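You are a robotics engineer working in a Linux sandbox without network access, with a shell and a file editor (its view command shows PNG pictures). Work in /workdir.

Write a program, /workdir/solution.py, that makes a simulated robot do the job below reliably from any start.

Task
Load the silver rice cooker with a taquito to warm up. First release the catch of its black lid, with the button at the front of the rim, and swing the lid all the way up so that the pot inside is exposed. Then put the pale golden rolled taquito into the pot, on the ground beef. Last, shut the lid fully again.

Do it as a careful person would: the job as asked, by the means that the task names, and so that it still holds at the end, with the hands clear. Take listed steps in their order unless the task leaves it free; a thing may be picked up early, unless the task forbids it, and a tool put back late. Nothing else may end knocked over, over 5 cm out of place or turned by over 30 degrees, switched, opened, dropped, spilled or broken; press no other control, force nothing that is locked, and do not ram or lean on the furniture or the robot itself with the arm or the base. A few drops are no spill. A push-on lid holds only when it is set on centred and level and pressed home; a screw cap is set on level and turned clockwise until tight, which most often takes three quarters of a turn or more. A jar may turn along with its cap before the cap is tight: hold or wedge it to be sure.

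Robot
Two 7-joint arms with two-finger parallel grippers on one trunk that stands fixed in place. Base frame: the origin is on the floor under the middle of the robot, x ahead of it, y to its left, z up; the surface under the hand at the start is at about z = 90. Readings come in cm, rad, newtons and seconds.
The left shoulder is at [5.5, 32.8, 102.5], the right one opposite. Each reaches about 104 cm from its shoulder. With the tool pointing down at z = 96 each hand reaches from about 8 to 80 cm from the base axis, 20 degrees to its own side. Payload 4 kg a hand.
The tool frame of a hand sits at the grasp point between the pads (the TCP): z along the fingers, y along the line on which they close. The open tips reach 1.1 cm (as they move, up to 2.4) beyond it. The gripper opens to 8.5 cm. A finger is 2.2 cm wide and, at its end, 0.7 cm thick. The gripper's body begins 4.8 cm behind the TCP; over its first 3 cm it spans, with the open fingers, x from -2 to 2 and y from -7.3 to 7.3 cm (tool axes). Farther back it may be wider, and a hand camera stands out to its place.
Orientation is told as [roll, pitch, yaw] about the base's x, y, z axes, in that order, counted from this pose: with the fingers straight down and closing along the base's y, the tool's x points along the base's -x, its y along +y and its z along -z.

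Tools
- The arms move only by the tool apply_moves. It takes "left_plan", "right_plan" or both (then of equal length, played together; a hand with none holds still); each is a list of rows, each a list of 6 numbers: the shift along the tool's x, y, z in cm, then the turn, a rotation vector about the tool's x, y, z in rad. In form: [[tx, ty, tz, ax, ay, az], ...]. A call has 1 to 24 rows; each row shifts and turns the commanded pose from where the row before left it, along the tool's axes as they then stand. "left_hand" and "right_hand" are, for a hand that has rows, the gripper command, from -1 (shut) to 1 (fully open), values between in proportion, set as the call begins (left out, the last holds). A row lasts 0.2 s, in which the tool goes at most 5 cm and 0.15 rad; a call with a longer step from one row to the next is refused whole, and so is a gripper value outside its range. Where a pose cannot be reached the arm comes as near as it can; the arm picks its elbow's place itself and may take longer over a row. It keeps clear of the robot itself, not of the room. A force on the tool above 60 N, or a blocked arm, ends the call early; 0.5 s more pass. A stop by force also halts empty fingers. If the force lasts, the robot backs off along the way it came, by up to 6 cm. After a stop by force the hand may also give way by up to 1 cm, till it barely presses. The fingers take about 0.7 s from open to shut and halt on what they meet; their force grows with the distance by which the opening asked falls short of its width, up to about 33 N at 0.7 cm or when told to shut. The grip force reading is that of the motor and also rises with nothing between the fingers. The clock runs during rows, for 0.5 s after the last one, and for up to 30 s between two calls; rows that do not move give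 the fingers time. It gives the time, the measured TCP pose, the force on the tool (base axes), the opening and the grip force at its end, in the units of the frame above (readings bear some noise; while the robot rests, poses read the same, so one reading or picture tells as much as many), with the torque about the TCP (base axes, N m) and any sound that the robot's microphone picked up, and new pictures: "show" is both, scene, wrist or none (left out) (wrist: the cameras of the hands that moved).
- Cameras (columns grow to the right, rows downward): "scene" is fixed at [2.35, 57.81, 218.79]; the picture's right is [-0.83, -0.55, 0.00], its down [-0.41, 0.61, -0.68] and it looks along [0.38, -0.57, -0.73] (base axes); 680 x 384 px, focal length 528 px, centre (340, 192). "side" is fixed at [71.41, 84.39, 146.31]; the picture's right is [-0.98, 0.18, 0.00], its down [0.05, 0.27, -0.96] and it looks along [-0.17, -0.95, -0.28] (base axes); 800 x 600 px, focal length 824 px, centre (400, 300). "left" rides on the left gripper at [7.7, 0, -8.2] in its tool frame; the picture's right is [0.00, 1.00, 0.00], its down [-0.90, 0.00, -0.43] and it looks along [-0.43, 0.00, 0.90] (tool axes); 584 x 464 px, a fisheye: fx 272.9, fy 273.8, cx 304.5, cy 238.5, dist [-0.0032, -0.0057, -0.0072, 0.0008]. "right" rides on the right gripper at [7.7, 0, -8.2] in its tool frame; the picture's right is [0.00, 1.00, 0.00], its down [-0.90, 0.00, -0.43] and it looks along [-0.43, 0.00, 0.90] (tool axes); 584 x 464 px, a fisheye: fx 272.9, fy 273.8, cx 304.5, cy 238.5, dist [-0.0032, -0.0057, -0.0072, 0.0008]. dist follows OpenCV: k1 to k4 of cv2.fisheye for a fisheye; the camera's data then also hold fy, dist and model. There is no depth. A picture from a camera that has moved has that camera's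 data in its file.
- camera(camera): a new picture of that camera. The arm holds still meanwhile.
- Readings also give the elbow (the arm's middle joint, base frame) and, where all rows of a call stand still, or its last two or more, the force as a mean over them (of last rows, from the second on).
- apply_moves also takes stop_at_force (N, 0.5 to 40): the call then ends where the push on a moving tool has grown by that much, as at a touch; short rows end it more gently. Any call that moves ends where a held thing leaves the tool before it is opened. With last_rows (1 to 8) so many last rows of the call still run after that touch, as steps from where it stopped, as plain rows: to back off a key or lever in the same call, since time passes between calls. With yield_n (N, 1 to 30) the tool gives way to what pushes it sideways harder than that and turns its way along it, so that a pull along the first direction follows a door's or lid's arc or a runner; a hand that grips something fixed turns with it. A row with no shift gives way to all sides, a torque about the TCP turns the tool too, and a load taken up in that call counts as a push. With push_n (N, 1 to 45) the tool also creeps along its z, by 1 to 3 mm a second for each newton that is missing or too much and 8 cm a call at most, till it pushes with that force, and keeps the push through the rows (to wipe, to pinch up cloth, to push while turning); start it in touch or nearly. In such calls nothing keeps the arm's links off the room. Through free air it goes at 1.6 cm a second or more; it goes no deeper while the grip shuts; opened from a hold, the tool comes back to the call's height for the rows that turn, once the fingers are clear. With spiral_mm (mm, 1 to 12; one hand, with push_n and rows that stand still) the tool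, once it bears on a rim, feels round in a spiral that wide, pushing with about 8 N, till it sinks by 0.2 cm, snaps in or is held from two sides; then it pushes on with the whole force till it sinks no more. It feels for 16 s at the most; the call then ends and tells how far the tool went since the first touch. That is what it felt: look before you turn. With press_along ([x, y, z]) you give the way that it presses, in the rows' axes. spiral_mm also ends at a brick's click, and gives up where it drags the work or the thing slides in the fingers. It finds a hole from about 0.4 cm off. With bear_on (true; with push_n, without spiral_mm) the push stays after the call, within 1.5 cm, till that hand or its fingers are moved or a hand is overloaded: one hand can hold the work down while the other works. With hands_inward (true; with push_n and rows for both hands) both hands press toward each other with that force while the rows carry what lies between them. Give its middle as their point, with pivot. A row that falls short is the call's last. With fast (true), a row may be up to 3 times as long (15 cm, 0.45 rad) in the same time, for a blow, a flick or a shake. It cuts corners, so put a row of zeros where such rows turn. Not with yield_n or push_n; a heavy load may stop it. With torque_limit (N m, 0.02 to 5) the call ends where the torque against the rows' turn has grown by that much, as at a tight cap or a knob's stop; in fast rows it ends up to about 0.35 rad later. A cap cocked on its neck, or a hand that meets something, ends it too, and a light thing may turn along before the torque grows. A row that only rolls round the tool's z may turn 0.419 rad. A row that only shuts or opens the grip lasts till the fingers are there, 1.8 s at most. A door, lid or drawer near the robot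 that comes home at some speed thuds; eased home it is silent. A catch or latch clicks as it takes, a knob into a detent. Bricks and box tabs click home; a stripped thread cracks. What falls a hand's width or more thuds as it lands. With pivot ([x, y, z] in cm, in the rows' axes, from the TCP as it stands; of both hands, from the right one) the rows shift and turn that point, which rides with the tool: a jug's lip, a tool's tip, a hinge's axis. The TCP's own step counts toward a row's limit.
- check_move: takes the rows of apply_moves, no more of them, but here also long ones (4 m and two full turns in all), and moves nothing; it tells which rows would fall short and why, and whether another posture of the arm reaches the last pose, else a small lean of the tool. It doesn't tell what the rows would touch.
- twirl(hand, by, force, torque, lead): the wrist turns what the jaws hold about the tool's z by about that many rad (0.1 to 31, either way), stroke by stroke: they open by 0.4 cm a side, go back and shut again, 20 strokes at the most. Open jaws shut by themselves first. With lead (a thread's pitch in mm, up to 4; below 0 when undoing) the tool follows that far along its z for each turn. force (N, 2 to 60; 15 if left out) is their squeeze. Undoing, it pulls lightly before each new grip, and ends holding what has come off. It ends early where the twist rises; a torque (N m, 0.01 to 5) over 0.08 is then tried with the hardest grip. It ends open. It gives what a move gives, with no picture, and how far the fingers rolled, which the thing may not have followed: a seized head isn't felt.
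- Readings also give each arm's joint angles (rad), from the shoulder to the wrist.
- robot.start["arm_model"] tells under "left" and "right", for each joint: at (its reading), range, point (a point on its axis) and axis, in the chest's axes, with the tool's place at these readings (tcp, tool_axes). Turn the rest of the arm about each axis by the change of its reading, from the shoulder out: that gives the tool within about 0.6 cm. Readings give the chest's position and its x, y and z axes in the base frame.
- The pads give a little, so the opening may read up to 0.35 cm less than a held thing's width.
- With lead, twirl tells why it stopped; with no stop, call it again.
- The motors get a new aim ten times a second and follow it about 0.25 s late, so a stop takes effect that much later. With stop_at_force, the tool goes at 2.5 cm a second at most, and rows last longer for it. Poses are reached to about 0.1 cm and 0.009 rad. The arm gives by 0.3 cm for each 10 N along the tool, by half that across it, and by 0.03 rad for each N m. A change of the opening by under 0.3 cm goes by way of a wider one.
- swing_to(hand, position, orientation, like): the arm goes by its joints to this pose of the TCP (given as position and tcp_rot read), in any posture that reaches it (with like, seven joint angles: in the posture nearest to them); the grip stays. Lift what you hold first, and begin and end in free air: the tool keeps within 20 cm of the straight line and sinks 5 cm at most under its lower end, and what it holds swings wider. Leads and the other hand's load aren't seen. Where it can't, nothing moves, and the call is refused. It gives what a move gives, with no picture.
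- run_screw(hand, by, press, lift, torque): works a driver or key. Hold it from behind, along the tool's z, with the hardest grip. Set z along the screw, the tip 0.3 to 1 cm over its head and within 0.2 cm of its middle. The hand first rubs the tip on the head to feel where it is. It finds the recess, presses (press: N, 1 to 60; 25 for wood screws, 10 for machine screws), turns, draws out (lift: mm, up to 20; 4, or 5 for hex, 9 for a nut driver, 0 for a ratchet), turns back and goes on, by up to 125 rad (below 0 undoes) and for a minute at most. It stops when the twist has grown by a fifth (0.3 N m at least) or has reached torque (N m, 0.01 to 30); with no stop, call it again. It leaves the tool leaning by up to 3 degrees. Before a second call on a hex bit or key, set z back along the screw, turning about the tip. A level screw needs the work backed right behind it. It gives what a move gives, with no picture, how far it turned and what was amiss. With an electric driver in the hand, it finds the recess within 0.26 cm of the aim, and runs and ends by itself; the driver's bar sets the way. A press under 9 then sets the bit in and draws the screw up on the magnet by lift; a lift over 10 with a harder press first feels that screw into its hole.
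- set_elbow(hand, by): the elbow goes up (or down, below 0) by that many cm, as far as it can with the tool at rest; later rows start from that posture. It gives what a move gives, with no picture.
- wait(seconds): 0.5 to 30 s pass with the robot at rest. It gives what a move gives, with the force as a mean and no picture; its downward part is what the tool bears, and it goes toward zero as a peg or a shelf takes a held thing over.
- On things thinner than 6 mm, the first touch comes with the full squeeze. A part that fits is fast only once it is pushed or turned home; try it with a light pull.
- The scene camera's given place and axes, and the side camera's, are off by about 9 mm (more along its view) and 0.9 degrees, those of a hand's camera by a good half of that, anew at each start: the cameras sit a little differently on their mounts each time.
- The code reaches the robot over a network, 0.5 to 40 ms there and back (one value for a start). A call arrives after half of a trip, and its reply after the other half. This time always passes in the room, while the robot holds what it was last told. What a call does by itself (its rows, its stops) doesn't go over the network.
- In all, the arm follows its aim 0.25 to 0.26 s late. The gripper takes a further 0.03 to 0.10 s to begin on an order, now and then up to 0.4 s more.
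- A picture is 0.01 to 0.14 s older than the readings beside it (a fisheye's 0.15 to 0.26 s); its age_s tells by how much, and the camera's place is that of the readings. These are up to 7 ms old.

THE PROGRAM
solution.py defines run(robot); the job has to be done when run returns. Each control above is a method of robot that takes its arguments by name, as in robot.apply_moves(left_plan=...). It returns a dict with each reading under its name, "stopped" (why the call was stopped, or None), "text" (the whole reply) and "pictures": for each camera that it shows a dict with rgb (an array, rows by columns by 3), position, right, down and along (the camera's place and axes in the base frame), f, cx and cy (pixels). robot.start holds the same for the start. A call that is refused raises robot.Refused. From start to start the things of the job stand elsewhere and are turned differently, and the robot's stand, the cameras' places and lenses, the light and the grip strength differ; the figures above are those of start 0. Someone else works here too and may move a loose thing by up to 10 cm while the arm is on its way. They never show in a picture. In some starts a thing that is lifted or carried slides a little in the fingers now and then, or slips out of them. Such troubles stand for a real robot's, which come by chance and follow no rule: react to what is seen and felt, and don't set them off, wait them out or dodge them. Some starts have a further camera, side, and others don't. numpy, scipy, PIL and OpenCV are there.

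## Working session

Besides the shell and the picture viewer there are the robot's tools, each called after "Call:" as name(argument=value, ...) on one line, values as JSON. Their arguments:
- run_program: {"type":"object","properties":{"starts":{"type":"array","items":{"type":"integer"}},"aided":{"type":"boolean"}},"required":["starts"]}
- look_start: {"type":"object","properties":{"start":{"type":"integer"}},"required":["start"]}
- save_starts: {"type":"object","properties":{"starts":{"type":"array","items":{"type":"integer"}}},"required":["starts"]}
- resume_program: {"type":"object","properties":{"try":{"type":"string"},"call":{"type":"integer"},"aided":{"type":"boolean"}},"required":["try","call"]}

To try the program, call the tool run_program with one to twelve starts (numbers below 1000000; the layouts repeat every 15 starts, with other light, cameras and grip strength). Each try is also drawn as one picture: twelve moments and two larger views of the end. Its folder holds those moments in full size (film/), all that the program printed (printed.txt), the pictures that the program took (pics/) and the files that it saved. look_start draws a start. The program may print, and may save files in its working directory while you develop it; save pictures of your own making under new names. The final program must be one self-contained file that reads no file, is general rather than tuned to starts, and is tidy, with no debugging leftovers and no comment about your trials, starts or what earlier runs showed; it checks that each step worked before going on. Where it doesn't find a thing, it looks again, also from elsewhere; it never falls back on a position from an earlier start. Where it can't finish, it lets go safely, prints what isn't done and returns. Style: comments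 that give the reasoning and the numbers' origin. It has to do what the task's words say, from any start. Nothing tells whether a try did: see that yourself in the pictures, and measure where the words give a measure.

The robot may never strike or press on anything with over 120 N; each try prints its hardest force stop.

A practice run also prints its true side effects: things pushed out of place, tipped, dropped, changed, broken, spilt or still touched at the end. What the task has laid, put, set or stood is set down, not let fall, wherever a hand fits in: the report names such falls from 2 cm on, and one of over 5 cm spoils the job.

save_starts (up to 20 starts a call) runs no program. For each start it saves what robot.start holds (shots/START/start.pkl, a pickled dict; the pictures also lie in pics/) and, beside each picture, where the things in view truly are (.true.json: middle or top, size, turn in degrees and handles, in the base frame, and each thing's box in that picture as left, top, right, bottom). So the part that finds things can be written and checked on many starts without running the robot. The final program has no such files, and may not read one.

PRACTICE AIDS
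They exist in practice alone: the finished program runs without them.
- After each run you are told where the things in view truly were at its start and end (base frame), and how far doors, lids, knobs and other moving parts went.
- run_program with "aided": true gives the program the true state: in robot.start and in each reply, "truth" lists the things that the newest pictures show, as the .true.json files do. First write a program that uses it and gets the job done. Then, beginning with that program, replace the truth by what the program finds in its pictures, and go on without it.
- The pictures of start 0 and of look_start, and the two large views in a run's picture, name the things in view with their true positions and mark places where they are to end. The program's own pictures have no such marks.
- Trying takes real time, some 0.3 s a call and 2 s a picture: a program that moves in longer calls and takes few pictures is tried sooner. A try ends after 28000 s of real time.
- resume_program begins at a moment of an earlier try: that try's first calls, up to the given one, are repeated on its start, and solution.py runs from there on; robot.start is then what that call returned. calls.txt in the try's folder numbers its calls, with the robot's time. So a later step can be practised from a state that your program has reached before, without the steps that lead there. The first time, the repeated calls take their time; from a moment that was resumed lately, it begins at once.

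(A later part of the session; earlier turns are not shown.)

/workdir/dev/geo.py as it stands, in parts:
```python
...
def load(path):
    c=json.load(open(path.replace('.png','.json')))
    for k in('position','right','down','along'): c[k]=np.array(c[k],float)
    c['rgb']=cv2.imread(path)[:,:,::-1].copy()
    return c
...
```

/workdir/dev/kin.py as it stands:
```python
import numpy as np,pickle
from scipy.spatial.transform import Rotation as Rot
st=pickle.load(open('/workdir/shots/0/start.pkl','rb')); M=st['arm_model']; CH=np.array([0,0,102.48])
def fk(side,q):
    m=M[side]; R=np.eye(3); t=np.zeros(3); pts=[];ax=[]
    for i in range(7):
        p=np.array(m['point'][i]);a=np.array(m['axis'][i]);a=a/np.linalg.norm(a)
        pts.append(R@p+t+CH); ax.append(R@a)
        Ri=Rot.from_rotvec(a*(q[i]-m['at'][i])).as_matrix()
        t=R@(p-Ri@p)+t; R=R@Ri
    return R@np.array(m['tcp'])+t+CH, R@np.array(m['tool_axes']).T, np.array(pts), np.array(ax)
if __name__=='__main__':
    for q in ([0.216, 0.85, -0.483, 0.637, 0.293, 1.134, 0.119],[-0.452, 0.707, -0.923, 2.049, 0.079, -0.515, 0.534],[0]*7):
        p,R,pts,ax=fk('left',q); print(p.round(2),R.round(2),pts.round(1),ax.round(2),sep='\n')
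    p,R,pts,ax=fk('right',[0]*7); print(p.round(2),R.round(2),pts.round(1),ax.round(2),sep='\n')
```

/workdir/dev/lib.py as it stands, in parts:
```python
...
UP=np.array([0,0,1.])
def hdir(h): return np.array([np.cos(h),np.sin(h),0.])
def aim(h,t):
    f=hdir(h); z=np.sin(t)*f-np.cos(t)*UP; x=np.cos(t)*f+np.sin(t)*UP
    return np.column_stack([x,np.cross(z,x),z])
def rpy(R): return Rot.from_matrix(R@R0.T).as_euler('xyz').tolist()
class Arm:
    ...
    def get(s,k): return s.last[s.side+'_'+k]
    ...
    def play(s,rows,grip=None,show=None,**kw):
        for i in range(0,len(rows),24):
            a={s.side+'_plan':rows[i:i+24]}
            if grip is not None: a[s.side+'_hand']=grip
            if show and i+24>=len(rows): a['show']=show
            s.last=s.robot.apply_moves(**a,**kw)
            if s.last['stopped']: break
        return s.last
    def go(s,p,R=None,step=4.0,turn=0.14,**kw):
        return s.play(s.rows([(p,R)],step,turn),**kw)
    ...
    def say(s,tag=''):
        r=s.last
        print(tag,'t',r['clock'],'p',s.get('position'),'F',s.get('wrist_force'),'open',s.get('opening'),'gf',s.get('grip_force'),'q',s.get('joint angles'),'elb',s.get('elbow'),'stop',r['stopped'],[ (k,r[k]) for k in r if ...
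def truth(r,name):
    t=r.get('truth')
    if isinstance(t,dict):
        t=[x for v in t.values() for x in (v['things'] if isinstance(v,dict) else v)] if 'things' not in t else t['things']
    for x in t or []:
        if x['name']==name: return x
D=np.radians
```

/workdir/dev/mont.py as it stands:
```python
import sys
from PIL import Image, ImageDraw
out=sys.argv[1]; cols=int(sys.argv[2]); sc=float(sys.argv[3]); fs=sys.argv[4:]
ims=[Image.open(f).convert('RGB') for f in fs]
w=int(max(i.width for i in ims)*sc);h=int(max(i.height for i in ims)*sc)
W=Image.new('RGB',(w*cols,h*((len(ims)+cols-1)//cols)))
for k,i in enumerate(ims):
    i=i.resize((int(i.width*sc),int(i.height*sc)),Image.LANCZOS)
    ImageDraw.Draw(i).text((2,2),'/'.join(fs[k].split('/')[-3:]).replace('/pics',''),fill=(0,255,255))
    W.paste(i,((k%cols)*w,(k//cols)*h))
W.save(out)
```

```bash
cd /workdir/dev; grep " q " ../runs/002_start0/printed.txt | cut -c1-200 | head -3; cat >> kin.py <<'E'
def ik(side,p,R,like,elbow=None,it=200):
    from scipy.optimize import least_squares
    like=np.array(like,float); lo,hi=np.array(M[side]['range']).T
    def res(q):
        P,Q,pts,ax=fk(side,q)
        r=[*(P-p),*(20*Rot.from_matrix(Q@R.T).as_rotvec()),*(0.02*(q-like))]
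        if elbow is not None: r.append(0.1*(pts[3][1]-elbow))
        return r
    s=least_squares(res,np.clip(like,lo+1e-3,hi-1e-3),bounds=(lo,hi))
    return s.x,np.linalg.norm(s.fun[:6])
E
cat > t3.py <<'E'
from kin import *
from lib import *
import glob
for s in range(20):
    t=pickle.load(open(f'../shots/{s}/start.pkl','rb')); print(s,t['left_joint angles'],t['right_joint angles'],t['right_position'],t['right_elbow'])
h=D(-34.8); f=hdir(h); r=np.cross(f,UP)
def tip(piv,phi,l,hh,s): return piv+l*(-f*np.cos(phi)+UP*np.sin(phi))+hh*(f*np.sin(phi)+UP*np.cos(phi))+s*r
np.set_printoptions(precision=2,suppress=True,linewidth=200)
for off in[(0,0),(-5,10),(5,0),(5,5)]:
    piv=np.array([86.5+off[0],-4.4+off[1],105.7]); q=[0.2,0.7,0.3,1.1,1.2,0.9,0.]
    print(off)
    for phi,hh,s,t,back in[(91,6,5.5,90,14),(91,6,5.5,90,0),(60,4.5,5.5,80,0),(30,4.5,5.5,70,0),(0,4,5.5,60,0)]:
        R=aim(h+D(80),D(t)); p=tip(piv,D(phi),16.5,hh,s)-R[:,2]*(2.4+back)
        q,e=ik('right',p,R,q,elbow=-26); print(phi,p,q,round(e,3),fk('right',q)[2][[3,5]].ravel())
E
python3 t3.py | tail -44
```

```text
 t 0.9 p [37.26, 33.62, 120.9] F [0.0, 0.0, 0.0] open 8.55 gf 0.2 q [-1.99, -0.342, -1.358, 1.297, -0.354, 1.895, -2.616] elb [11.14, 19.08, 141.82] stop None []
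rolled t 4.7 p [37.41, 33.51, 120.9] F [0.8, 0.0, -0.4] open 8.55 gf 0.2 q [-2.274, -0.072, -2.098, 1.295, -0.065, 1.81, 0.517] elb [7.13, 29.66, 144.31] stop None []
 t 6.9 p [42.0, 22.01, 125.07] F [-0.3, -0.5, 0.0] open 8.55 gf 0.0 q [-2.192, 0.475, -2.683, 1.847, 0.284, 0.852, -0.096] elb [-6.57, 47.43, 139.87] stop None []
0 [-1.911, -0.379, -1.337, 1.567, -0.37, 1.658, -2.583] [-1.881, -0.312, -1.396, 1.569, -0.309, 1.627, -2.665] [37.33, -33.56, 112.93] [8.92, -19.98, 142.13]
1 [1.904, -0.581, 1.161, 1.62, 0.538, 1.751, 2.433] [-1.887, -0.332, -1.379, 1.567, -0.326, 1.634, -2.644] [37.39, -33.53, 112.94] [9.47, -19.04, 142.18]
2 [1.976, -0.66, 1.105, 1.62, 0.599, 1.812, 2.33] [0.646, 0.407, 1.07, 1.257, -0.356, 1.672, -2.791] [49.9, -33.53, 112.97] [20.21, -23.49, 140.88]
3 [-1.091, 0.641, -1.948, 1.567, 0.607, 1.794, 2.356] [0.646, 0.407, 1.07, 1.257, -0.356, 1.672, -2.791] [49.91, -33.51, 112.98] [20.26, -23.24, 140.79]
4 [1.976, -0.661, 1.105, 1.62, 0.6, 1.812, 2.33] [1.826, -0.489, 1.22, 1.621, 0.461, 1.688, 2.552] [37.35, -33.53, 112.92] [11.71, -51.36, 139.77]
5 [1.808, -0.471, 1.23, 1.621, 0.445, 1.677, 2.576] [1.408, -0.129, 1.295, 1.621, 0.124, 1.555, 3.023] [37.35, -33.54, 112.91] [5.76, -37.85, 144.15]
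6 [-1.885, -0.325, -1.386, 1.567, -0.321, 1.632, -2.651] [-1.881, -0.312, -1.396, 1.569, -0.309, 1.627, -2.665] [37.33, -33.56, 112.92] [9.2, -19.9, 142.25]
7 [-1.911, -0.379, -1.337, 1.567, -0.37, 1.658, -2.583] [-1.881, -0.312, -1.396, 1.569, -0.309, 1.627, -2.665] [37.34, -33.56, 112.92] [9.31, -19.82, 142.24]
8 [-1.888, -0.333, -1.377, 1.567, -0.328, 1.635, -2.641] [0.646, 0.407, 1.07, 1.257, -0.356, 1.672, -2.791] [49.87, -33.52, 112.97] [20.12, -23.15, 140.83]
9 [-1.892, -0.337, -1.375, 1.567, -0.332, 1.637, -2.635] [-1.887, -0.332, -1.379, 1.567, -0.326, 1.634, -2.644] [37.4, -33.51, 112.95] [9.29, -19.12, 142.04]
10 [1.85, -0.517, 1.203, 1.62, 0.485, 1.705, 2.515] [-1.881, -0.312, -1.396, 1.569, -0.309, 1.627, -2.665] [37.33, -33.56, 112.91] [9.01, -19.68, 142.27]
11 [-1.89, -0.333, -1.377, 1.567, -0.328, 1.635, -2.641] [0.646, 0.407, 1.07, 1.257, -0.356, 1.672, -2.791] [49.89, -33.53, 112.95] [19.99, -23.25, 140.8]
12 [-1.908, -0.372, -1.342, 1.569, -0.363, 1.655, -2.592] [-1.887, -0.332, -1.379, 1.567, -0.326, 1.634, -2.644] [37.38, -33.5, 112.95] [9.53, -19.01, 141.96]
13 [1.976, -0.66, 1.105, 1.62, 0.599, 1.812, 2.33] [0.646, 0.407, 1.07, 1.257, -0.356, 1.672, -2.791] [49.89, -33.5, 112.97] [20.36, -23.64, 140.9]
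14 [-1.89, -0.337, -1.375, 1.567, -0.33, 1.637, -2.637] [-1.881, -0.312, -1.396, 1.569, -0.309, 1.627, -2.665] [37.35, -33.57, 112.91] [9.17, -19.83, 142.16]
15 [-1.904, -0.363, -1.349, 1.567, -0.356, 1.651, -2.602] [-1.906, -0.368, -1.346, 1.569, -0.36, 1.653, -2.597] [37.4, -33.53, 112.94] [10.16, -17.77, 141.37]
16 [1.976, -0.66, 1.105, 1.62, 0.599, 1.812, 2.33] [0.646, 0.407, 1.07, 1.257, -0.356, 1.672, -2.791] [49.89, -33.5, 112.95] [20.18, -23.69, 140.8]
17 [-1.894, -0.344, -1.368, 1.567, -0.339, 1.641, -2.627] [1.408, -0.129, 1.295, 1.621, 0.124, 1.555, 3.023] [37.36, -33.53, 112.94] [6.47, -38.05, 144.27]
18 [1.904, -0.581, 1.161, 1.62, 0.538, 1.751, 2.433] [-1.887, -0.332, -1.379, 1.567, -0.326, 1.634, -2.644] [37.39, -33.53, 112.94] [9.34, -19.16, 142.01]
19 [-1.223, 0.447, -1.782, 1.567, 0.44, 1.663, 2.606] [1.826, -0.489, 1.22, 1.621, 0.461, 1.688, 2.552] [37.37, -33.53, 112.92] [11.99, -51.41, 139.77]
(0, 0)
91 [ 76.97 -24.14 122.09] [ 0.27  0.74  0.95  1.51 -2.19  1.56  1.93] 0.0 [ 33.75 -26.01 133.34  55.16 -46.1  122.08]
91 [ 86.83 -14.21 122.09] [ 0.25  0.83  0.65  1.15 -2.17  1.17  1.86] 0.0 [ 36.52 -26.   130.6   65.02 -36.17 122.08]
60 [ 78.12  -8.11 122.66] [ 0.35  0.55  0.47  1.41 -1.85  0.92  1.85] 0.0 [ 27.13 -26.   138.2   56.64 -29.74 128.02]
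30 [ 71.89  -3.65 118.67] [ 0.44  0.43  0.38  1.55 -1.62  0.7   1.74] 0.0 [ 22.16 -26.   140.7   51.39 -24.28 129.24]
0 [ 68.35  -0.97 110.9 ] [ 0.44  0.43  0.22  1.63 -1.43  0.52  1.62] 0.0 [ 22.13 -26.   140.71  49.46 -20.   126.37]
(-5, 10)
91 [ 71.97 -14.14 122.09] [ 0.37  0.51  0.65  1.75 -2.13  1.26  2.17] 0.0 [ 25.66 -26.   139.02  50.15 -36.1  122.09]
91 [ 81.83  -4.21 122.09] [ 0.29  0.67  0.29  1.35 -2.14  0.9   2.13] 0.0 [ 31.46 -26.   135.24  60.02 -26.16 122.09]
60 [ 73.12   1.89 122.66] [ 0.41  0.46  0.2   1.52 -1.94  0.61  2.02] 0.0 [ 23.33 -26.   140.18  51.64 -19.73 128.02]
30 [ 66.89   6.35 118.67] [ 0.5   0.38  0.1   1.6  -1.68  0.37  1.79] 0.0 [ 19.94 -26.   141.56  46.39 -14.28 129.25]
0 [ 63.35   9.03 110.9 ] [ 0.45  0.42 -0.12  1.64 -1.24  0.18  1.39] 0.0 [ 21.63 -26.   140.92  44.46 -10.   126.37]
(5, 0)
91 [ 81.97 -24.14 122.09] [ 0.25  0.85  0.99  1.32 -2.28  1.53  1.81] 0.0 [ 37.24 -26.01 129.81  60.16 -46.1  122.08]
91 [ 91.83 -14.21 122.09] [ 0.22  0.98  0.77  0.88 -2.24  1.14  1.68] 0.0 [ 40.48 -26.   125.58  70.02 -36.17 122.08]
60 [ 83.12  -8.11 122.66] [ 0.29  0.67  0.46  1.2  -1.81  0.91  1.73] 0.0 [ 31.3  -26.   135.37  61.64 -29.74 128.02]
30 [ 76.89  -3.65 118.67] [ 0.36  0.53  0.31  1.36 -1.54  0.71  1.63] 0.0 [ 26.42 -26.   138.6   56.39 -24.29 129.24]
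0 [ 73.35  -0.97 110.9 ] [ 0.36  0.53  0.16  1.45 -1.31  0.55  1.5 ] 0.0 [ 26.18 -26.   138.74  54.46 -20.   126.37]
(5, 5)
91 [ 81.97 -19.14 122.09] [ 0.26  0.76  0.78  1.35 -2.19  1.35  1.91] 0.0 [ 34.63 -26.   132.53  60.16 -41.1  122.08]
91 [ 91.83  -9.21 122.09] [ 0.22  0.94  0.54  0.87 -2.11  0.98  1.75] 0.0 [ 39.42 -26.   127.09  70.02 -31.17 122.08]
60 [ 83.12  -3.11 122.66] [ 0.29  0.66  0.29  1.17 -1.75  0.75  1.73] 0.0 [ 31.13 -26.   135.5   61.64 -24.74 128.02]
30 [ 76.89   1.35 118.67] [ 0.35  0.55  0.14  1.31 -1.45  0.56  1.56] 0.0 [ 27.03 -26.   138.25  56.39 -19.29 129.24]
0 [ 73.35   4.03 110.9 ] [ 0.34  0.57 -0.02  1.39 -1.11  0.41  1.31] 0.0 [ 27.41 -26.   138.02  54.46 -15.   126.37]
```

```bash
cd /workdir/dev; cat > t4.py <<'E'
from kin import *
from lib import *
np.set_printoptions(precision=2,suppress=True,linewidth=200)
home={'right':np.array([0,0,0,1.3,0,1.84,0.]),'left':np.array([0.2,0.0,-0.2,1.75,0,0.55,0.])}
for side in home:
    p,R,pts,_=fk(side,home[side]); print(side,p,R[:,2],R[:,0],pts[3],pts[5])
    seen=set()
    for s in range(20):
        t=pickle.load(open(f'../shots/{s}/start.pkl','rb')); q0=np.array(t[side+'_joint angles'])
        k=tuple(np.round(q0[:2],1))
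        if k in seen: continue
        seen.add(k)
        A=[fk(side,q0+(home[side]-q0)*u) for u in np.linspace(0,1,21)]
        P=np.array([a[0] for a in A]);E=np.array([a[2][3] for a in A]);W=np.array([a[2][5] for a in A])
        print(s,'tcp',P.min(0),P.max(0),'elb y',E[:,1].min().round(1),E[:,1].max().round(1),'wr y',W[:,1].min().round(1),W[:,1].max().round(1))
E
python3 t4.py
cat > e4.py <<'E'
def rep(r,*names):
    for n in names:
        t=truth(r,n)
        if t: print('   ',{k:t[k] for k in t if k in('name','centre','now','yaw','tilt','foot_top_z','pivot','size')})
def heard(r): return [l for l in r['text'].split('\n') if l.startswith('heard')]
def run(robot):
    L=Arm(robot,'left'); Rr=Arm(robot,'right')
    lid=truth(robot.start,'rice cooker lid'); piv=np.array(lid['pivot'])
    tq=truth(robot.start,'taquito')
    h=D(-34.8); f=hdir(h); C=piv-f*10.8; C[2]=0; rt=np.cross(f,UP)
    B=piv-f*22.4; B[2]=102.8
    Rr.last=robot.swing_to(hand='right',position=[36.3,-32.9,122],orientation=rpy(aim(0,0)),like=[0,0,0,1.3,0,1.84,0.]); Rr.say('R home')
    L.last=robot.swing_to(hand='left',position=[52,13,120],orientation=rpy(aim(-0.4,D(50))),like=[0.2,0.0,-0.2,1.75,0,0.55,0.]); L.say('L home')
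    L.play([[0]*6]*2,grip=-1,show='wrist')
    R=aim(h,D(70)); z=R[:,2]
    L.go(B-f*6-z*2.4-UP*1,R); L.say()
    L.go(B-f*2-z*2.4-UP*1,R); L.say()
    r=L.go(L.p+f*3,step=0.3,stop_at_force=7); L.say('press %.2f'%((L.p+z*2.4-B)@f)); print(heard(r))
    L.go(L.p-f*6,show='wrist'); L.say(); rep(L.last,'rice cooker lid')
    T=np.array(tq['centre']); ha=D(tq['yaw']); th=D(33)
    nat=np.arctan2(T[1]-33,T[0]-6)
    if np.cos(ha-nat)<0: ha+=np.pi
    R=aim(ha,th); z=R[:,2]
    G=T+UP*2.0-hdir(ha)*0.7
    L.go(C-f*22+UP*112,aim(h,D(45)))
    L.go(G+UP*9-hdir(ha)*3,R,grip=0.2,show='wrist'); L.say('over'); rep(L.last,'taquito')
    L.go(G+UP*2,R); 
    L.go(G,R,step=0.5,stop_at_force=5,show='wrist'); L.say('down'); rep(L.last,'taquito')
    for w in (2.4,2.0,1.65,1.3):
        L.play([[0]*6]*4,grip=w/4.25-1); L.say('grip %.2f'%w)
    L.go(L.p+UP*6,show='wrist'); L.say('lift'); rep(L.last,'taquito')
    R=aim(h,th)
    L.go(C-f*22+UP*112,R); L.say()
    L.go(C+UP*112,R,show='wrist'); L.say(); rep(L.last,'taquito')
    L.go(C+UP*107,R)
    for i in range(10):
        L.go(L.p-UP*0.5,R,step=0.25,stop_at_force=3); L.last=robot.wait(seconds=0.5) if not L.last['stopped'] else L.last; L.say('lower')
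        if L.last['stopped']: break
    r=robot.camera(camera='left'); rep(r,'taquito')
    robot.camera(camera='side')
    L.play([[0]*6]*4,grip=-0.1,show='wrist'); L.say('let go');rep(L.last,'taquito')
    L.go(C+UP*112,R,show='wrist'); rep(L.last,'taquito')
    L.go(C-f*24+UP*114,aim(h,D(60)),show='wrist'); rep(L.last,'taquito')
    L.go(C-f*30+UP*114-rt*8,aim(h,D(60)),show='wrist'); rep(L.last,'taquito')
    def tip(phi,l,hh,s): return piv+l*(-f*np.cos(phi)+UP*np.sin(phi))+hh*(f*np.sin(phi)+UP*np.cos(phi))+s*rt
    def pose(phi,hh,s,t):
        R=aim(h+D(80),D(t)); return tip(D(phi),16.5,hh,s)-R[:,2]*2.4,R
    Rr.last=L.last
    Rr.play([[0]*6]*2,grip=-1)
    p,R=pose(91,-10,14,90)
    Rr.last=robot.swing_to(hand='right',position=p.tolist(),orientation=rpy(R),like=[0.4,0.5,0.7,1.8,-2.1,1.3,2.1]); Rr.say('R pre')
    Rr.go(*pose(91,6,13,90),show='wrist'); Rr.say()
    Rr.go(*pose(91,6,5.5,90),step=2,show='both'); Rr.say(); robot.camera(camera='side')
    for phi in (80,60,40,20,10):
        Rr.go(*pose(phi,4.5,5.5,60+phi/3),step=1.5,show='wrist'); Rr.say('phi %d'%phi); rep(Rr.last,'rice cooker lid');print(heard(Rr.last))
    robot.camera(camera='side')
    for i in range(20):
        Rr.go(Rr.p-UP*0.3,step=0.3); Rr.say('push'); print(heard(Rr.last))
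        if Rr.get('wrist_force')[2]>25: break
    r=robot.camera(camera='side'); rep(r,'rice cooker lid')
    Rr.go(Rr.p+UP*3,show='wrist'); Rr.say(); rep(Rr.last,'rice cooker lid','taquito')
    Rr.go(Rr.p+UP*5-Rr.R[:,2]*12,show='both'); Rr.say(); rep(Rr.last,'rice cooker lid','taquito')
    robot.camera(camera='left')
E
cat lib.py e4.py > ../solution.py
```

```text
right [ 36.33 -32.87 122.02] [ 0.  0. -1.] [ 1. -0.  0.] [  6.   -33.53 144.56] [ 36.29 -32.89 152.97]
0 tcp [ 34.27 -33.58 112.92] [ 37.31 -32.6  122.17] elb y -33.5 -19.8 wr y -34.7 -32.6
2 tcp [ 36.33 -33.54 112.96] [ 49.9  -32.87 122.02] elb y -33.5 -23.4 wr y -36.1 -32.9
4 tcp [ 33.22 -34.89 112.91] [ 37.38 -32.56 123.06] elb y -51.4 -33.5 wr y -34.9 -30.8
5 tcp [ 36.33 -33.66 112.95] [ 37.39 -32.87 122.02] elb y -37.9 -33.5 wr y -33.6 -32.5
15 tcp [ 33.71 -33.51 112.92] [ 37.34 -32.31 122.51] elb y -33.5 -17.8 wr y -35.0 -32.2
left [ 55.46  11.91 118.32] [ 0.69 -0.29 -0.67] [ 0.61 -0.26  0.75] [  5.98  33.57 144.56] [ 34.22  20.91 138.95]
0 tcp [ 37.42  11.91 112.97] [ 55.46  33.48 118.99] elb y 17.4 33.6 wr y 20.9 33.5
1 tcp [ 37.33  11.91 112.91] [ 55.46  33.62 121.68] elb y 33.6 54.1 wr y 20.7 33.6
2 tcp [ 37.3   11.85 112.89] [ 55.46  33.52 122.6 ] elb y 33.6 56.0 wr y 20.4 33.8
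3 tcp [ 37.42  11.67 104.91] [ 55.46  33.51 118.32] elb y 33.4 55.6 wr y 18.4 33.6
5 tcp [ 37.37  11.91 112.92] [ 55.46  33.58 120.33] elb y 33.6 50.8 wr y 20.9 33.6
6 tcp [ 37.4   11.91 112.96] [ 55.46  33.47 118.55] elb y 19.3 33.6 wr y 20.9 33.5
19 tcp [ 37.41  11.91 107.27] [ 55.46  33.5  118.32] elb y 33.5 50.0 wr y 20.2 33.5
```

Call:
run_program(starts=[0], aided=true)

```text
start 0: the program ran to its end; ended at 110 s after 77 calls; force stops 0; side effects: none; picture: runs/005_start0/film.png
truly, at the start (base frame, cm): rice cooker lid middle [77.6, 1.7, 108.1], turned to 1.2 degrees (shut 0.0, open 91.0); taquito middle [37.0, -26.6, 90.9], turned -80.0 degrees; black air fryer plug middle [54.0, -58.8, 106.2], turned -180.0 degrees; small bowl middle [57.0, 49.5, 92.0], turned -90.0 degrees; cooking spoon middle [65.5, -31.5, 91.5], turned 68.0 degrees; packet drawer middle [44.6, -38.9, 74.2], slid to 0.0 (shut 0.0, open 34.0); potato wedge bag middle [70.8, 27.1, 92.0]; lid release button middle [68.5, 8.0, 102.8], slid to -0.0 (shut 0.0, open 0.4); taco shell middle [60.2, 62.3, 93.2], turned 4.0 degrees
truly, at the end (base frame, cm): rice cooker lid middle [77.6, 1.7, 108.1], turned to 1.2 degrees (shut 0.0, open 91.0); lid release button middle [68.5, 8.0, 102.8], slid to -0.0 (shut 0.0, open 0.4); potato wedge bag middle [70.8, 27.1, 92.0]; orange air fryer heat dial middle [87.4, 25.8, 116.7], turned to 0.0 degrees (shut 0.0, open 240.0); rice cooker middle [78.0, 1.4, 98.2], turned -124.0 degrees; small bowl middle [57.0, 49.5, 92.0], turned -90.0 degrees; orange air fryer timer dial middle [90.3, 13.4, 116.7], turned to 0.0 degrees (shut 0.0, open 240.0); measuring jug middle [77.2, 54.2, 97.3], turned 110.0 degrees;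 orange air fryer basket middle [97.5, 21.6, 100.2], turned -77.0 degrees; cooking spoon middle [65.5, -31.5, 91.5], turned 68.0 degrees; black air fryer heat dial middle [91.1, -36.8, 114.9], turned to 0.0 degrees (shut 0.0, open 240.0); taco shell middle [60.2, 62.3, 93.2], turned 4.0 degrees
truly, parts that move: rice cooker lid turns from 0 (shut) to 91 (open) degrees: 1.2 at the start, -0 to 91 on the way, 1.2 at the end; packet drawer slides from 0 (shut) to 340 (open) mm: 0 at the start, 0 to 0 on the way, 0 at the end; lid release button slides from 0 (shut) to 4 (open) mm: -0 at the start, -0 to 3 on the way, -0 at the end; orange air fryer heat dial turns from 0 (shut) to 240 (open) degrees: 0 at the start, 0 to 0 on the way, 0 at the end; orange air fryer timer dial turns from 0 (shut) to 240 (open) degrees: 0 at the start, 0 to 0 on the way, 0 at the end; black air fryer heat dial turns from 0 (shut) to 240 (open) degrees: 0 at the start, 0 to 0 on the way, 0 at the end; black air fryer timer dial turns from 0 (shut) to 240 (open) degrees: 0 at the start, 0 to 0 on the way, 0 at the end; warm button slides from 0 (shut) to 2 (open) mm: -0 at the start, -0 to -0 on the way, -0 at the end
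.47, 139.36] stop None []
['heard: click']
push t 101.0 p [69.12, -1.64, 111.59] F [-0.4, 0.2, 5.2] open 0.0 gf 18.6 q [0.75, 0.499, 0.737, 1.663, -1.716, 0.784, 1.759] elb [21.05, -19.26, 139.19] stop None []
[]
push t 101.7 p [69.11, -1.65, 111.57] F [-3.4, -0.7, 7.2] open 0.0 gf 18.8 q [0.747, 0.499, 0.733, 1.667, -1.728, 0.785, 1.772] elb [21.59, -19.47, 139.07] stop None []
[]
push t 102.4 p [69.11, -1.66, 111.56] F [-2.8, -1.2, 10.0] open 0.0 gf 23.1 q [0.745, 0.499, 0.731, 1.672, -1.738, 0.785, 1.784] elb [21.74, -19.57, 139.44] stop None []
[]
push t 103.1 p [69.1, -1.66, 111.55] F [-4.0, -1.0, 12.8] open 0.0 gf 23.3 q [0.744, 0.501, 0.73, 1.677, -1.752, 0.789, 1.798] elb [21.74, -19.57, 139.44] stop None []
[]
push t 103.9 p [69.09, -1.67, 111.54] F [-3.1, 0.2, 16.6] open 0.0 gf 23.2 q [0.742, 0.501, 0.728, 1.682, -1.765, 0.791, 1.812] elb [21.74, -19.57, 139.44] stop None []
[]
push t 104.6 p [69.06, -1.68, 111.54] F [-3.2, -0.5, 19.4] open 0.0 gf 22.9 q [0.74, 0.501, 0.726, 1.686, -1.777, 0.792, 1.826] elb [21.75, -19.8, 139.46] stop None []
[]
push t 105.3 p [69.06, -1.68, 111.54] F [-5.0, -1.2, 21.8] open 0.0 gf 23.0 q [0.742, 0.501, 0.724, 1.689, -1.785, 0.787, 1.827] elb [21.88, -19.76, 139.28] stop None []
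[]
push t 106.0 p [69.05, -1.69, 111.53] F [-4.6, -1.6, 24.7] open 0.0 gf 22.8 q [0.756, 0.506, 0.749, 1.695, -1.803, 0.803, 1.836] elb [21.52, -19.18, 138.96] stop None []
[]
push t 106.7 p [69.04, -1.7, 111.51] F [-2.9, -0.6, 27.2] open 0.0 gf 22.8 q [0.754, 0.508, 0.745, 1.702, -1.819, 0.805, 1.855] elb [21.61, -19.23, 138.99] stop None []
[]
    {'name': 'rice cooker lid', 'centre': [77.5, 1.8, 107.9], 'pivot': [86.5, -4.4, 105.7], 'now': -0.0}
 t 107.5 p [69.28, -1.6, 111.76] F [-1.1, -0.1, -0.6] open 0.0 gf 18.5 q [0.763, 0.501, 0.752, 1.649, -1.695, 0.78, 1.721] elb [21.32, -19.01, 139.35] stop None []
    {'name': 'rice cooker lid', 'centre': [77.6, 1.8, 107.9], 'pivot': [86.5, -4.4, 105.7], 'now': 0.4}
    {'name': 'taquito', 'centre': [78.0, 1.7, 101.4], 'size': [11.6, 2.0, 1.8], 'yaw': -34.0, 'tilt': 6, 'foot_top_z': [100.3, 102.4]}
 t 109.5 p [61.57, -9.07, 122.18] F [0.0, 0.2, -0.1] open 0.0 gf 18.6 q [0.817, 0.166, 0.829, 1.707, -1.279, 0.799, 1.456] elb [11.41, -28.02, 144.2] stop None []
    {'name': 'rice cooker lid', 'centre': [77.6, 1.7, 108.1], 'pivot': [86.5, -4.4, 105.7], 'now': 1.2}
    {'name': 'taquito', 'centre': [78.0, 1.7, 101.4], 'size': [11.6, 2.0, 1.8], 'yaw': -34.0, 'tilt': 6, 'foot_top_z': [100.3, 102.4]}
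```

```bash
cd /workdir; cut -c1-250 runs/005_start0/printed.txt | grep -v '^\[\]' | head -76;  P=runs/005_start0/pics; python3 dev/mont.py m0.png 4 0.85 $(ls $P/0*_left.png | tail -n +4); python3 dev/mont.py m1.png 3 0.85 $(ls $P/0*_side.png | tail -n +2) $(ls $P/0*_scene.png | tail -n +2);  python3 dev/mont.py m2.png 3 1 $(ls $P/0*_right.png | tail -n +2)
```

```text
R home t 8.4 p [36.33, -32.87, 121.94] F [-0.1, 0.5, 0.2] open 8.5 gf 0.1 q [-0.396, 0.01, -0.398, 1.292, 0.002, 1.838, -0.002] elb [5.86, -33.77, 144.7] stop None []
L home t 16.6 p [51.99, 13.02, 119.99] F [-0.3, -0.2, 0.7] open 8.55 gf 0.0 q [0.129, -0.11, -0.248, 1.82, -0.066, 0.552, 0.049] elb [0.91, 34.16, 144.28] stop None []
 t 23.0 p [61.54, 13.15, 102.49] F [-0.7, 0.9, -0.3] open 0.0 gf 27.0 q [0.595, 0.478, 0.661, 2.257, -2.334, 1.03, 2.548] elb [22.96, 22.5, 139.55] stop None []
 t 23.7 p [64.6, 10.65, 102.57] F [-1.2, 0.0, 0.4] open 0.0 gf 26.3 q [0.632, 0.522, 0.641, 2.147, -2.363, 0.951, 2.492] elb [23.68, 20.93, 138.56] stop None []
press -0.00 t 26.2 p [66.12, 9.48, 102.64] F [-2.1, 1.5, 0.3] open 0.0 gf 23.2 q [0.646, 0.545, 0.632, 2.093, -2.375, 0.916, 2.464] elb [24.29, 20.28, 138.36] stop stopped in row 10 (left hand): the force on the tool changed by as much as was asked; 
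['heard: click']
 t 27.1 p [61.21, 12.76, 102.65] F [0.0, -0.4, 0.1] open 0.0 gf 26.7 q [0.621, 0.469, 0.67, 2.262, -2.346, 1.014, 2.55] elb [22.46, 22.18, 139.62] stop None []
    {'name': 'rice cooker lid', 'centre': [88.5, -5.7, 116.6], 'pivot': [86.5, -4.4, 105.7], 'now': 91.0}
over t 32.2 p [36.19, -23.06, 101.66] F [-0.4, -0.1, 0.3] open 5.06 gf 0.0 q [1.358, 0.513, 0.616, 1.513, -0.805, 0.822, 0.972] elb [10.92, 12.53, 138.79] stop None []
    {'name': 'taquito', 'centre': [37.0, -26.6, 90.9], 'size': [11.6, 2.0, 1.8], 'yaw': -80.0, 'tilt': 0, 'foot_top_z': [90.0, 91.8]}
down t 34.5 p [36.85, -26.02, 92.82] F [-0.5, 0.0, -0.2] open 5.06 gf 0.0 q [1.288, 0.663, 0.497, 1.55, -0.967, 0.656, 1.129] elb [13.7, 8.16, 135.48] stop None []
    {'name': 'taquito', 'centre': [37.0, -26.6, 90.9], 'size': [11.6, 2.0, 1.8], 'yaw': -80.0, 'tilt': 0, 'foot_top_z': [90.0, 91.8]}
grip 2.40 t 36.0 p [36.9, -26.13, 92.85] F [-0.9, 0.5, 0.0] open 2.36 gf 0.0 q [1.288, 0.665, 0.497, 1.546, -0.965, 0.658, 1.126] elb [13.74, 8.04, 135.34] stop None []
grip 2.00 t 37.3 p [36.9, -26.13, 92.86] F [-0.5, -0.1, 0.0] open 1.99 gf 0.6 q [1.288, 0.665, 0.497, 1.546, -0.965, 0.658, 1.126] elb [13.74, 8.04, 135.34] stop None []
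grip 1.65 t 38.8 p [36.9, -26.13, 92.86] F [0.5, -0.3, 0.6] open 1.99 gf 14.1 q [1.288, 0.665, 0.497, 1.546, -0.965, 0.658, 1.126] elb [13.74, 8.04, 135.34] stop None []
grip 1.30 t 40.4 p [36.9, -26.13, 92.86] F [0.0, -0.1, -0.3] open 1.99 gf 25.0 q [1.288, 0.665, 0.497, 1.546, -0.965, 0.658, 1.126] elb [13.74, 8.04, 135.34] stop None []
lift t 41.3 p [36.87, -26.11, 98.97] F [-0.3, -1.2, -0.6] open 1.99 gf 25.4 q [1.325, 0.599, 0.565, 1.456, -0.838, 0.789, 0.974] elb [12.43, 10.09, 137.21] stop None []
    {'name': 'taquito', 'centre': [36.9, -26.6, 97.0], 'size': [11.6, 2.0, 1.8], 'yaw': -80.0, 'tilt': 0, 'foot_top_z': [96.1, 98.0]}
 t 45.1 p [59.45, 14.28, 111.83] F [-0.6, -0.1, -0.3] open 1.99 gf 25.5 q [0.944, 0.312, 0.993, 1.541, -0.679, 1.002, 0.822] elb [14.51, 22.62, 142.41] stop None []
 t 47.7 p [77.83, 1.78, 111.89] F [0.6, 0.3, -0.2] open 1.99 gf 24.8 q [0.553, 0.88, 0.846, 0.527, -0.901, 1.349, 0.449] elb [34.04, 16.27, 128.8] stop None []
    {'name': 'taquito', 'centre': [78.2, 1.5, 109.9], 'size': [11.6, 2.0, 1.8], 'yaw': -35.0, 'tilt': 0, 'foot_top_z': [109.0, 110.9]}
lower t 50.7 p [77.52, 1.87, 106.7] F [-0.2, -0.3, -0.5] open 1.99 gf 25.7 q [0.639, 0.867, 0.867, 0.778, -0.935, 1.192, 0.583] elb [32.45, 14.37, 129.26] stop None []
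lower t 52.6 p [77.52, 1.9, 106.23] F [0.3, -0.3, -0.4] open 1.99 gf 25.2 q [0.641, 0.867, 0.864, 0.794, -0.937, 1.18, 0.592] elb [32.37, 14.2, 129.31] stop None []
lower t 54.6 p [77.51, 1.87, 105.61] F [-0.1, -0.1, -0.1] open 1.99 gf 25.2 q [0.644, 0.874, 0.864, 0.796, -0.932, 1.176, 0.592] elb [32.48, 14.17, 129.01] stop None []
lower t 57.2 p [77.51, 1.91, 105.11] F [-0.4, -0.3, 1.2] open 1.99 gf 25.2 q [0.649, 0.869, 0.855, 0.831, -0.939, 1.148, 0.611] elb [32.56, 13.83, 129.31] stop None []
lower t 59.2 p [77.59, 1.94, 104.61] F [0.1, 0.2, 2.9] open 1.99 gf 25.2 q [0.651, 0.878, 0.859, 0.826, -0.932, 1.147, 0.599] elb [32.49, 13.73, 129.02] stop None []
lower t 61.1 p [77.54, 2.02, 104.15] F [0.1, 0.1, 1.9] open 1.99 gf 25.2 q [0.653, 0.876, 0.852, 0.846, -0.935, 1.133, 0.62] elb [32.12, 13.69, 129.31] stop None []
lower t 63.0 p [77.51, 1.98, 103.73] F [0.6, 0.1, 3.3] open 1.99 gf 25.7 q [0.66, 0.869, 0.845, 0.88, -0.942, 1.105, 0.639] elb [31.73, 13.9, 129.31] stop None []
lower t 64.9 p [77.47, 1.98, 103.27] F [1.0, -0.7, 5.0] open 1.99 gf 25.4 q [0.656, 0.876, 0.841, 0.874, -0.942, 1.11, 0.637] elb [32.32, 13.66, 128.99] stop None []
lower t 66.9 p [77.56, 1.95, 102.86] F [-0.3, 0.5, 5.0] open 1.99 gf 25.6 q [0.654, 0.883, 0.84, 0.874, -0.941, 1.107, 0.637] elb [32.69, 13.73, 128.7] stop None []
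lower t 68.8 p [77.57, 1.95, 102.46] F [0.8, 0.4, 5.8] open 1.99 gf 25.9 q [0.66, 0.881, 0.834, 0.894, -0.942, 1.087, 0.649] elb [32.17, 13.2, 128.91] stop None []
    {'name': 'taquito', 'centre': [78.0, 1.7, 100.5], 'size': [11.6, 2.0, 1.8], 'yaw': -35.0, 'tilt': 0, 'foot_top_z': [99.6, 101.4]}
let go t 71.3 p [77.5, 1.93, 102.65] F [-0.2, -1.3, 0.4] open 3.81 gf 0.1 q [0.661, 0.878, 0.834, 0.895, -0.939, 1.087, 0.648] elb [32.27, 13.45, 129.07] stop None []
    {'name': 'taquito', 'centre': [78.0, 1.7, 101.3], 'size': [11.6, 2.0, 1.8], 'yaw': -34.0, 'tilt': 4, 'foot_top_z': [100.3, 102.3]}
    {'name': 'taquito', 'centre': [78.0, 1.7, 101.3], 'size': [11.6, 2.0, 1.8], 'yaw': -34.0, 'tilt': 5, 'foot_top_z': [100.3, 102.4]}
    {'name': 'taquito', 'centre': [78.0, 1.7, 101.3], 'size': [11.6, 2.0, 1.8], 'yaw': -34.0, 'tilt': 5, 'foot_top_z': [100.3, 102.4]}
    {'name': 'taquito', 'centre': [78.0, 1.7, 101.3], 'size': [11.6, 2.0, 1.8], 'yaw': -34.0, 'tilt': 5, 'foot_top_z': [100.3, 102.4]}
R pre t 85.4 p [68.86, -12.1, 122.35] F [0.2, 0.4, 0.0] open 0.0 gf 18.6 q [0.454, 0.442, 0.672, 1.847, -2.147, 1.229, 2.213] elb [22.9, -25.28, 140.35] stop None []
 t 86.8 p [82.64, -20.38, 122.2] F [-0.6, -0.1, 0.5] open 0.0 gf 18.7 q [0.182, 0.752, 0.668, 1.316, -2.133, 1.312, 1.93] elb [34.9, -28.14, 133.07] stop None []
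 t 88.2 p [86.81, -14.27, 122.06] F [-1.0, -0.8, -0.7] open 0.0 gf 19.1 q [0.239, 0.827, 0.634, 1.154, -2.164, 1.164, 1.868] elb [36.56, -25.82, 130.59] stop None []
phi 80 t 89.6 p [82.87, -11.43, 122.93] F [0.9, -1.4, 0.3] open 0.0 gf 18.9 q [0.353, 0.716, 0.682, 1.293, -2.087, 1.121, 1.864] elb [32.4, -24.03, 134.08] stop None []
    {'name': 'rice cooker lid', 'centre': [86.2, -4.2, 116.8], 'pivot': [86.5, -4.4, 105.7], 'now': 76.5}
phi 60 t 90.9 p [78.06, -8.14, 122.74] F [0.7, 0.1, 0.0] open 0.0 gf 18.6 q [0.476, 0.592, 0.712, 1.412, -1.93, 1.03, 1.799] elb [27.64, -22.67, 137.25] stop None []
    {'name': 'rice cooker lid', 'centre': [83.2, -2.1, 116.1], 'pivot': [86.5, -4.4, 105.7], 'now': 57.5}
phi 40 t 92.3 p [73.83, -5.09, 120.32] F [-0.1, -0.5, -0.2] open 0.0 gf 18.7 q [0.606, 0.506, 0.731, 1.513, -1.791, 0.915, 1.752] elb [23.48, -21.59, 139.11] stop None []
    {'name': 'rice cooker lid', 'centre': [80.5, -0.3, 114.1], 'pivot': [86.5, -4.4, 105.7], 'now': 37.9}
phi 20 t 93.6 p [70.23, -2.45, 116.58] F [-0.2, -0.8, 0.4] open 0.0 gf 18.8 q [0.735, 0.468, 0.764, 1.593, -1.677, 0.819, 1.688] elb [20.94, -20.36, 139.67] stop None []
    {'name': 'rice cooker lid', 'centre': [78.6, 1.1, 111.2], 'pivot': [86.5, -4.4, 105.7], 'now': 18.6}
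phi 10 t 94.5 p [69.18, -1.68, 114.05] F [0.3, 0.2, 0.7] open 0.0 gf 18.2 q [0.766, 0.473, 0.761, 1.614, -1.625, 0.785, 1.651] elb [20.56, -19.96, 139.72] stop None []
    {'name': 'rice cooker lid', 'centre': [77.9, 1.5, 109.5], 'pivot': [86.5, -4.4, 105.7], 'now': 8.8}
push t 95.3 p [69.23, -1.66, 113.76] F [-0.9, 0.3, 0.3] open 0.0 gf 18.9 q [0.763, 0.478, 0.757, 1.618, -1.635, 0.785, 1.662] elb [20.96, -19.83, 139.86] stop None []
push t 96.0 p [69.2, -1.71, 113.43] F [-0.6, 0.8, 1.6] open 0.0 gf 18.4 q [0.761, 0.48, 0.754, 1.625, -1.644, 0.785, 1.676] elb [20.61, -19.71, 139.66] stop None []
push t 96.7 p [69.18, -1.68, 113.15] F [-0.2, 0.3, 1.2] open 0.0 gf 18.5 q [0.759, 0.483, 0.752, 1.632, -1.656, 0.784, 1.688] elb [20.92, -19.61, 139.48] stop None []
push t 97.4 p [69.16, -1.66, 112.83] F [-0.2, 0.5, 0.8] open 0.0 gf 18.6 q [0.757, 0.485, 0.749, 1.637, -1.667, 0.782, 1.702] elb [21.0, -19.53, 139.62] stop None []
push t 98.1 p [69.24, -1.63, 112.47] F [-0.6, -0.9, 1.5] open 0.0 gf 23.2 q [0.756, 0.492, 0.745, 1.641, -1.676, 0.782, 1.71] elb [21.17, -19.57, 139.26] stop None []
push t 98.8 p [69.2, -1.62, 112.19] F [-0.5, -0.4, 0.1] open 0.0 gf 18.9 q [0.754, 0.494, 0.742, 1.646, -1.686, 0.784, 1.723] elb [21.22, -19.83, 139.54] stop None []
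push t 99.6 p [69.12, -1.68, 111.92] F [-0.1, -0.2, 0.6] open 0.0 gf 18.8 q [0.752, 0.494, 0.74, 1.655, -1.698, 0.782, 1.738] elb [21.22, -19.83, 139.54] stop None []
push t 100.3 p [69.09, -1.64, 111.59] F [-0.4, 1.3, 1.6] open 0.0 gf 18.7 q [0.752, 0.497, 0.737, 1.662, -1.709, 0.782, 1.751] elb [21.37, -19.47, 139.36] stop None []
['heard: click']
push t 101.0 p [69.12, -1.64, 111.59] F [-0.4, 0.2, 5.2] open 0.0 gf 18.6 q [0.75, 0.499, 0.737, 1.663, -1.716, 0.784, 1.759] elb [21.05, -19.26, 139.19] stop None []
push t 101.7 p [69.11, -1.65, 111.57] F [-3.4, -0.7, 7.2] open 0.0 gf 18.8 q [0.747, 0.499, 0.733, 1.667, -1.728, 0.785, 1.772] elb [21.59, -19.47, 139.07] stop None []
push t 102.4 p [69.11, -1.66, 111.56] F [-2.8, -1.2, 10.0] open 0.0 gf 23.1 q [0.745, 0.499, 0.731, 1.672, -1.738, 0.785, 1.784] elb [21.74, -19.57, 139.44] stop None []
push t 103.1 p [69.1, -1.66, 111.55] F [-4.0, -1.0, 12.8] open 0.0 gf 23.3 q [0.744, 0.501, 0.73, 1.677, -1.752, 0.789, 1.798] elb [21.74, -19.57, 139.44] stop None []
push t 103.9 p [69.09, -1.67, 111.54] F [-3.1, 0.2, 16.6] open 0.0 gf 23.2 q [0.742, 0.501, 0.728, 1.682, -1.765, 0.791, 1.812] elb [21.74, -19.57, 139.44] stop None []
push t 104.6 p [69.06, -1.68, 111.54] F [-3.2, -0.5, 19.4] open 0.0 gf 22.9 q [0.74, 0.501, 0.726, 1.686, -1.777, 0.792, 1.826] elb [21.75, -19.8, 139.46] stop None []
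push t 105.3 p [69.06, -1.68, 111.54] F [-5.0, -1.2, 21.8] open 0.0 gf 23.0 q [0.742, 0.501, 0.724, 1.689, -1.785, 0.787, 1.827] elb [21.88, -19.76, 139.28] stop None []
push t 106.0 p [69.05, -1.69, 111.53] F [-4.6, -1.6, 24.7] open 0.0 gf 22.8 q [0.756, 0.506, 0.749, 1.695, -1.803, 0.803, 1.836] elb [21.52, -19.18, 138.96] stop None []
push t 106.7 p [69.04, -1.7, 111.51] F [-2.9, -0.6, 27.2] open 0.0 gf 22.8 q [0.754, 0.508, 0.745, 1.702, -1.819, 0.805, 1.855] elb [21.61, -19.23, 138.99] stop None []
    {'name': 'rice cooker lid', 'centre': [77.5, 1.8, 107.9], 'pivot': [86.5, -4.4, 105.7], 'now': -0.0}
 t 107.5 p [69.28, -1.6, 111.76] F [-1.1, -0.1, -0.6] open 0.0 gf 18.5 q [0.763, 0.501, 0.752, 1.649, -1.695, 0.78, 1.721] elb [21.32, -19.01, 139.35] stop None []
    {'name': 'rice cooker lid', 'centre': [77.6, 1.8, 107.9], 'pivot': [86.5, -4.4, 105.7], 'now': 0.4}
    {'name': 'taquito', 'centre': [78.0, 1.7, 101.4], 'size': [11.6, 2.0, 1.8], 'yaw': -34.0, 'tilt': 6, 'foot_top_z': [100.3, 102.4]}
 t 109.5 p [61.57, -9.07, 122.18] F [0.0, 0.2, -0.1] open 0.0 gf 18.6 q [0.817, 0.166, 0.829, 1.707, -1.279, 0.799, 1.456] elb [11.41, -28.02, 144.2] stop None []
    {'name': 'rice cooker lid', 'centre': [77.6, 1.7, 108.1], 'pivot': [86.5, -4.4, 105.7], 'now': 1.2}
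```

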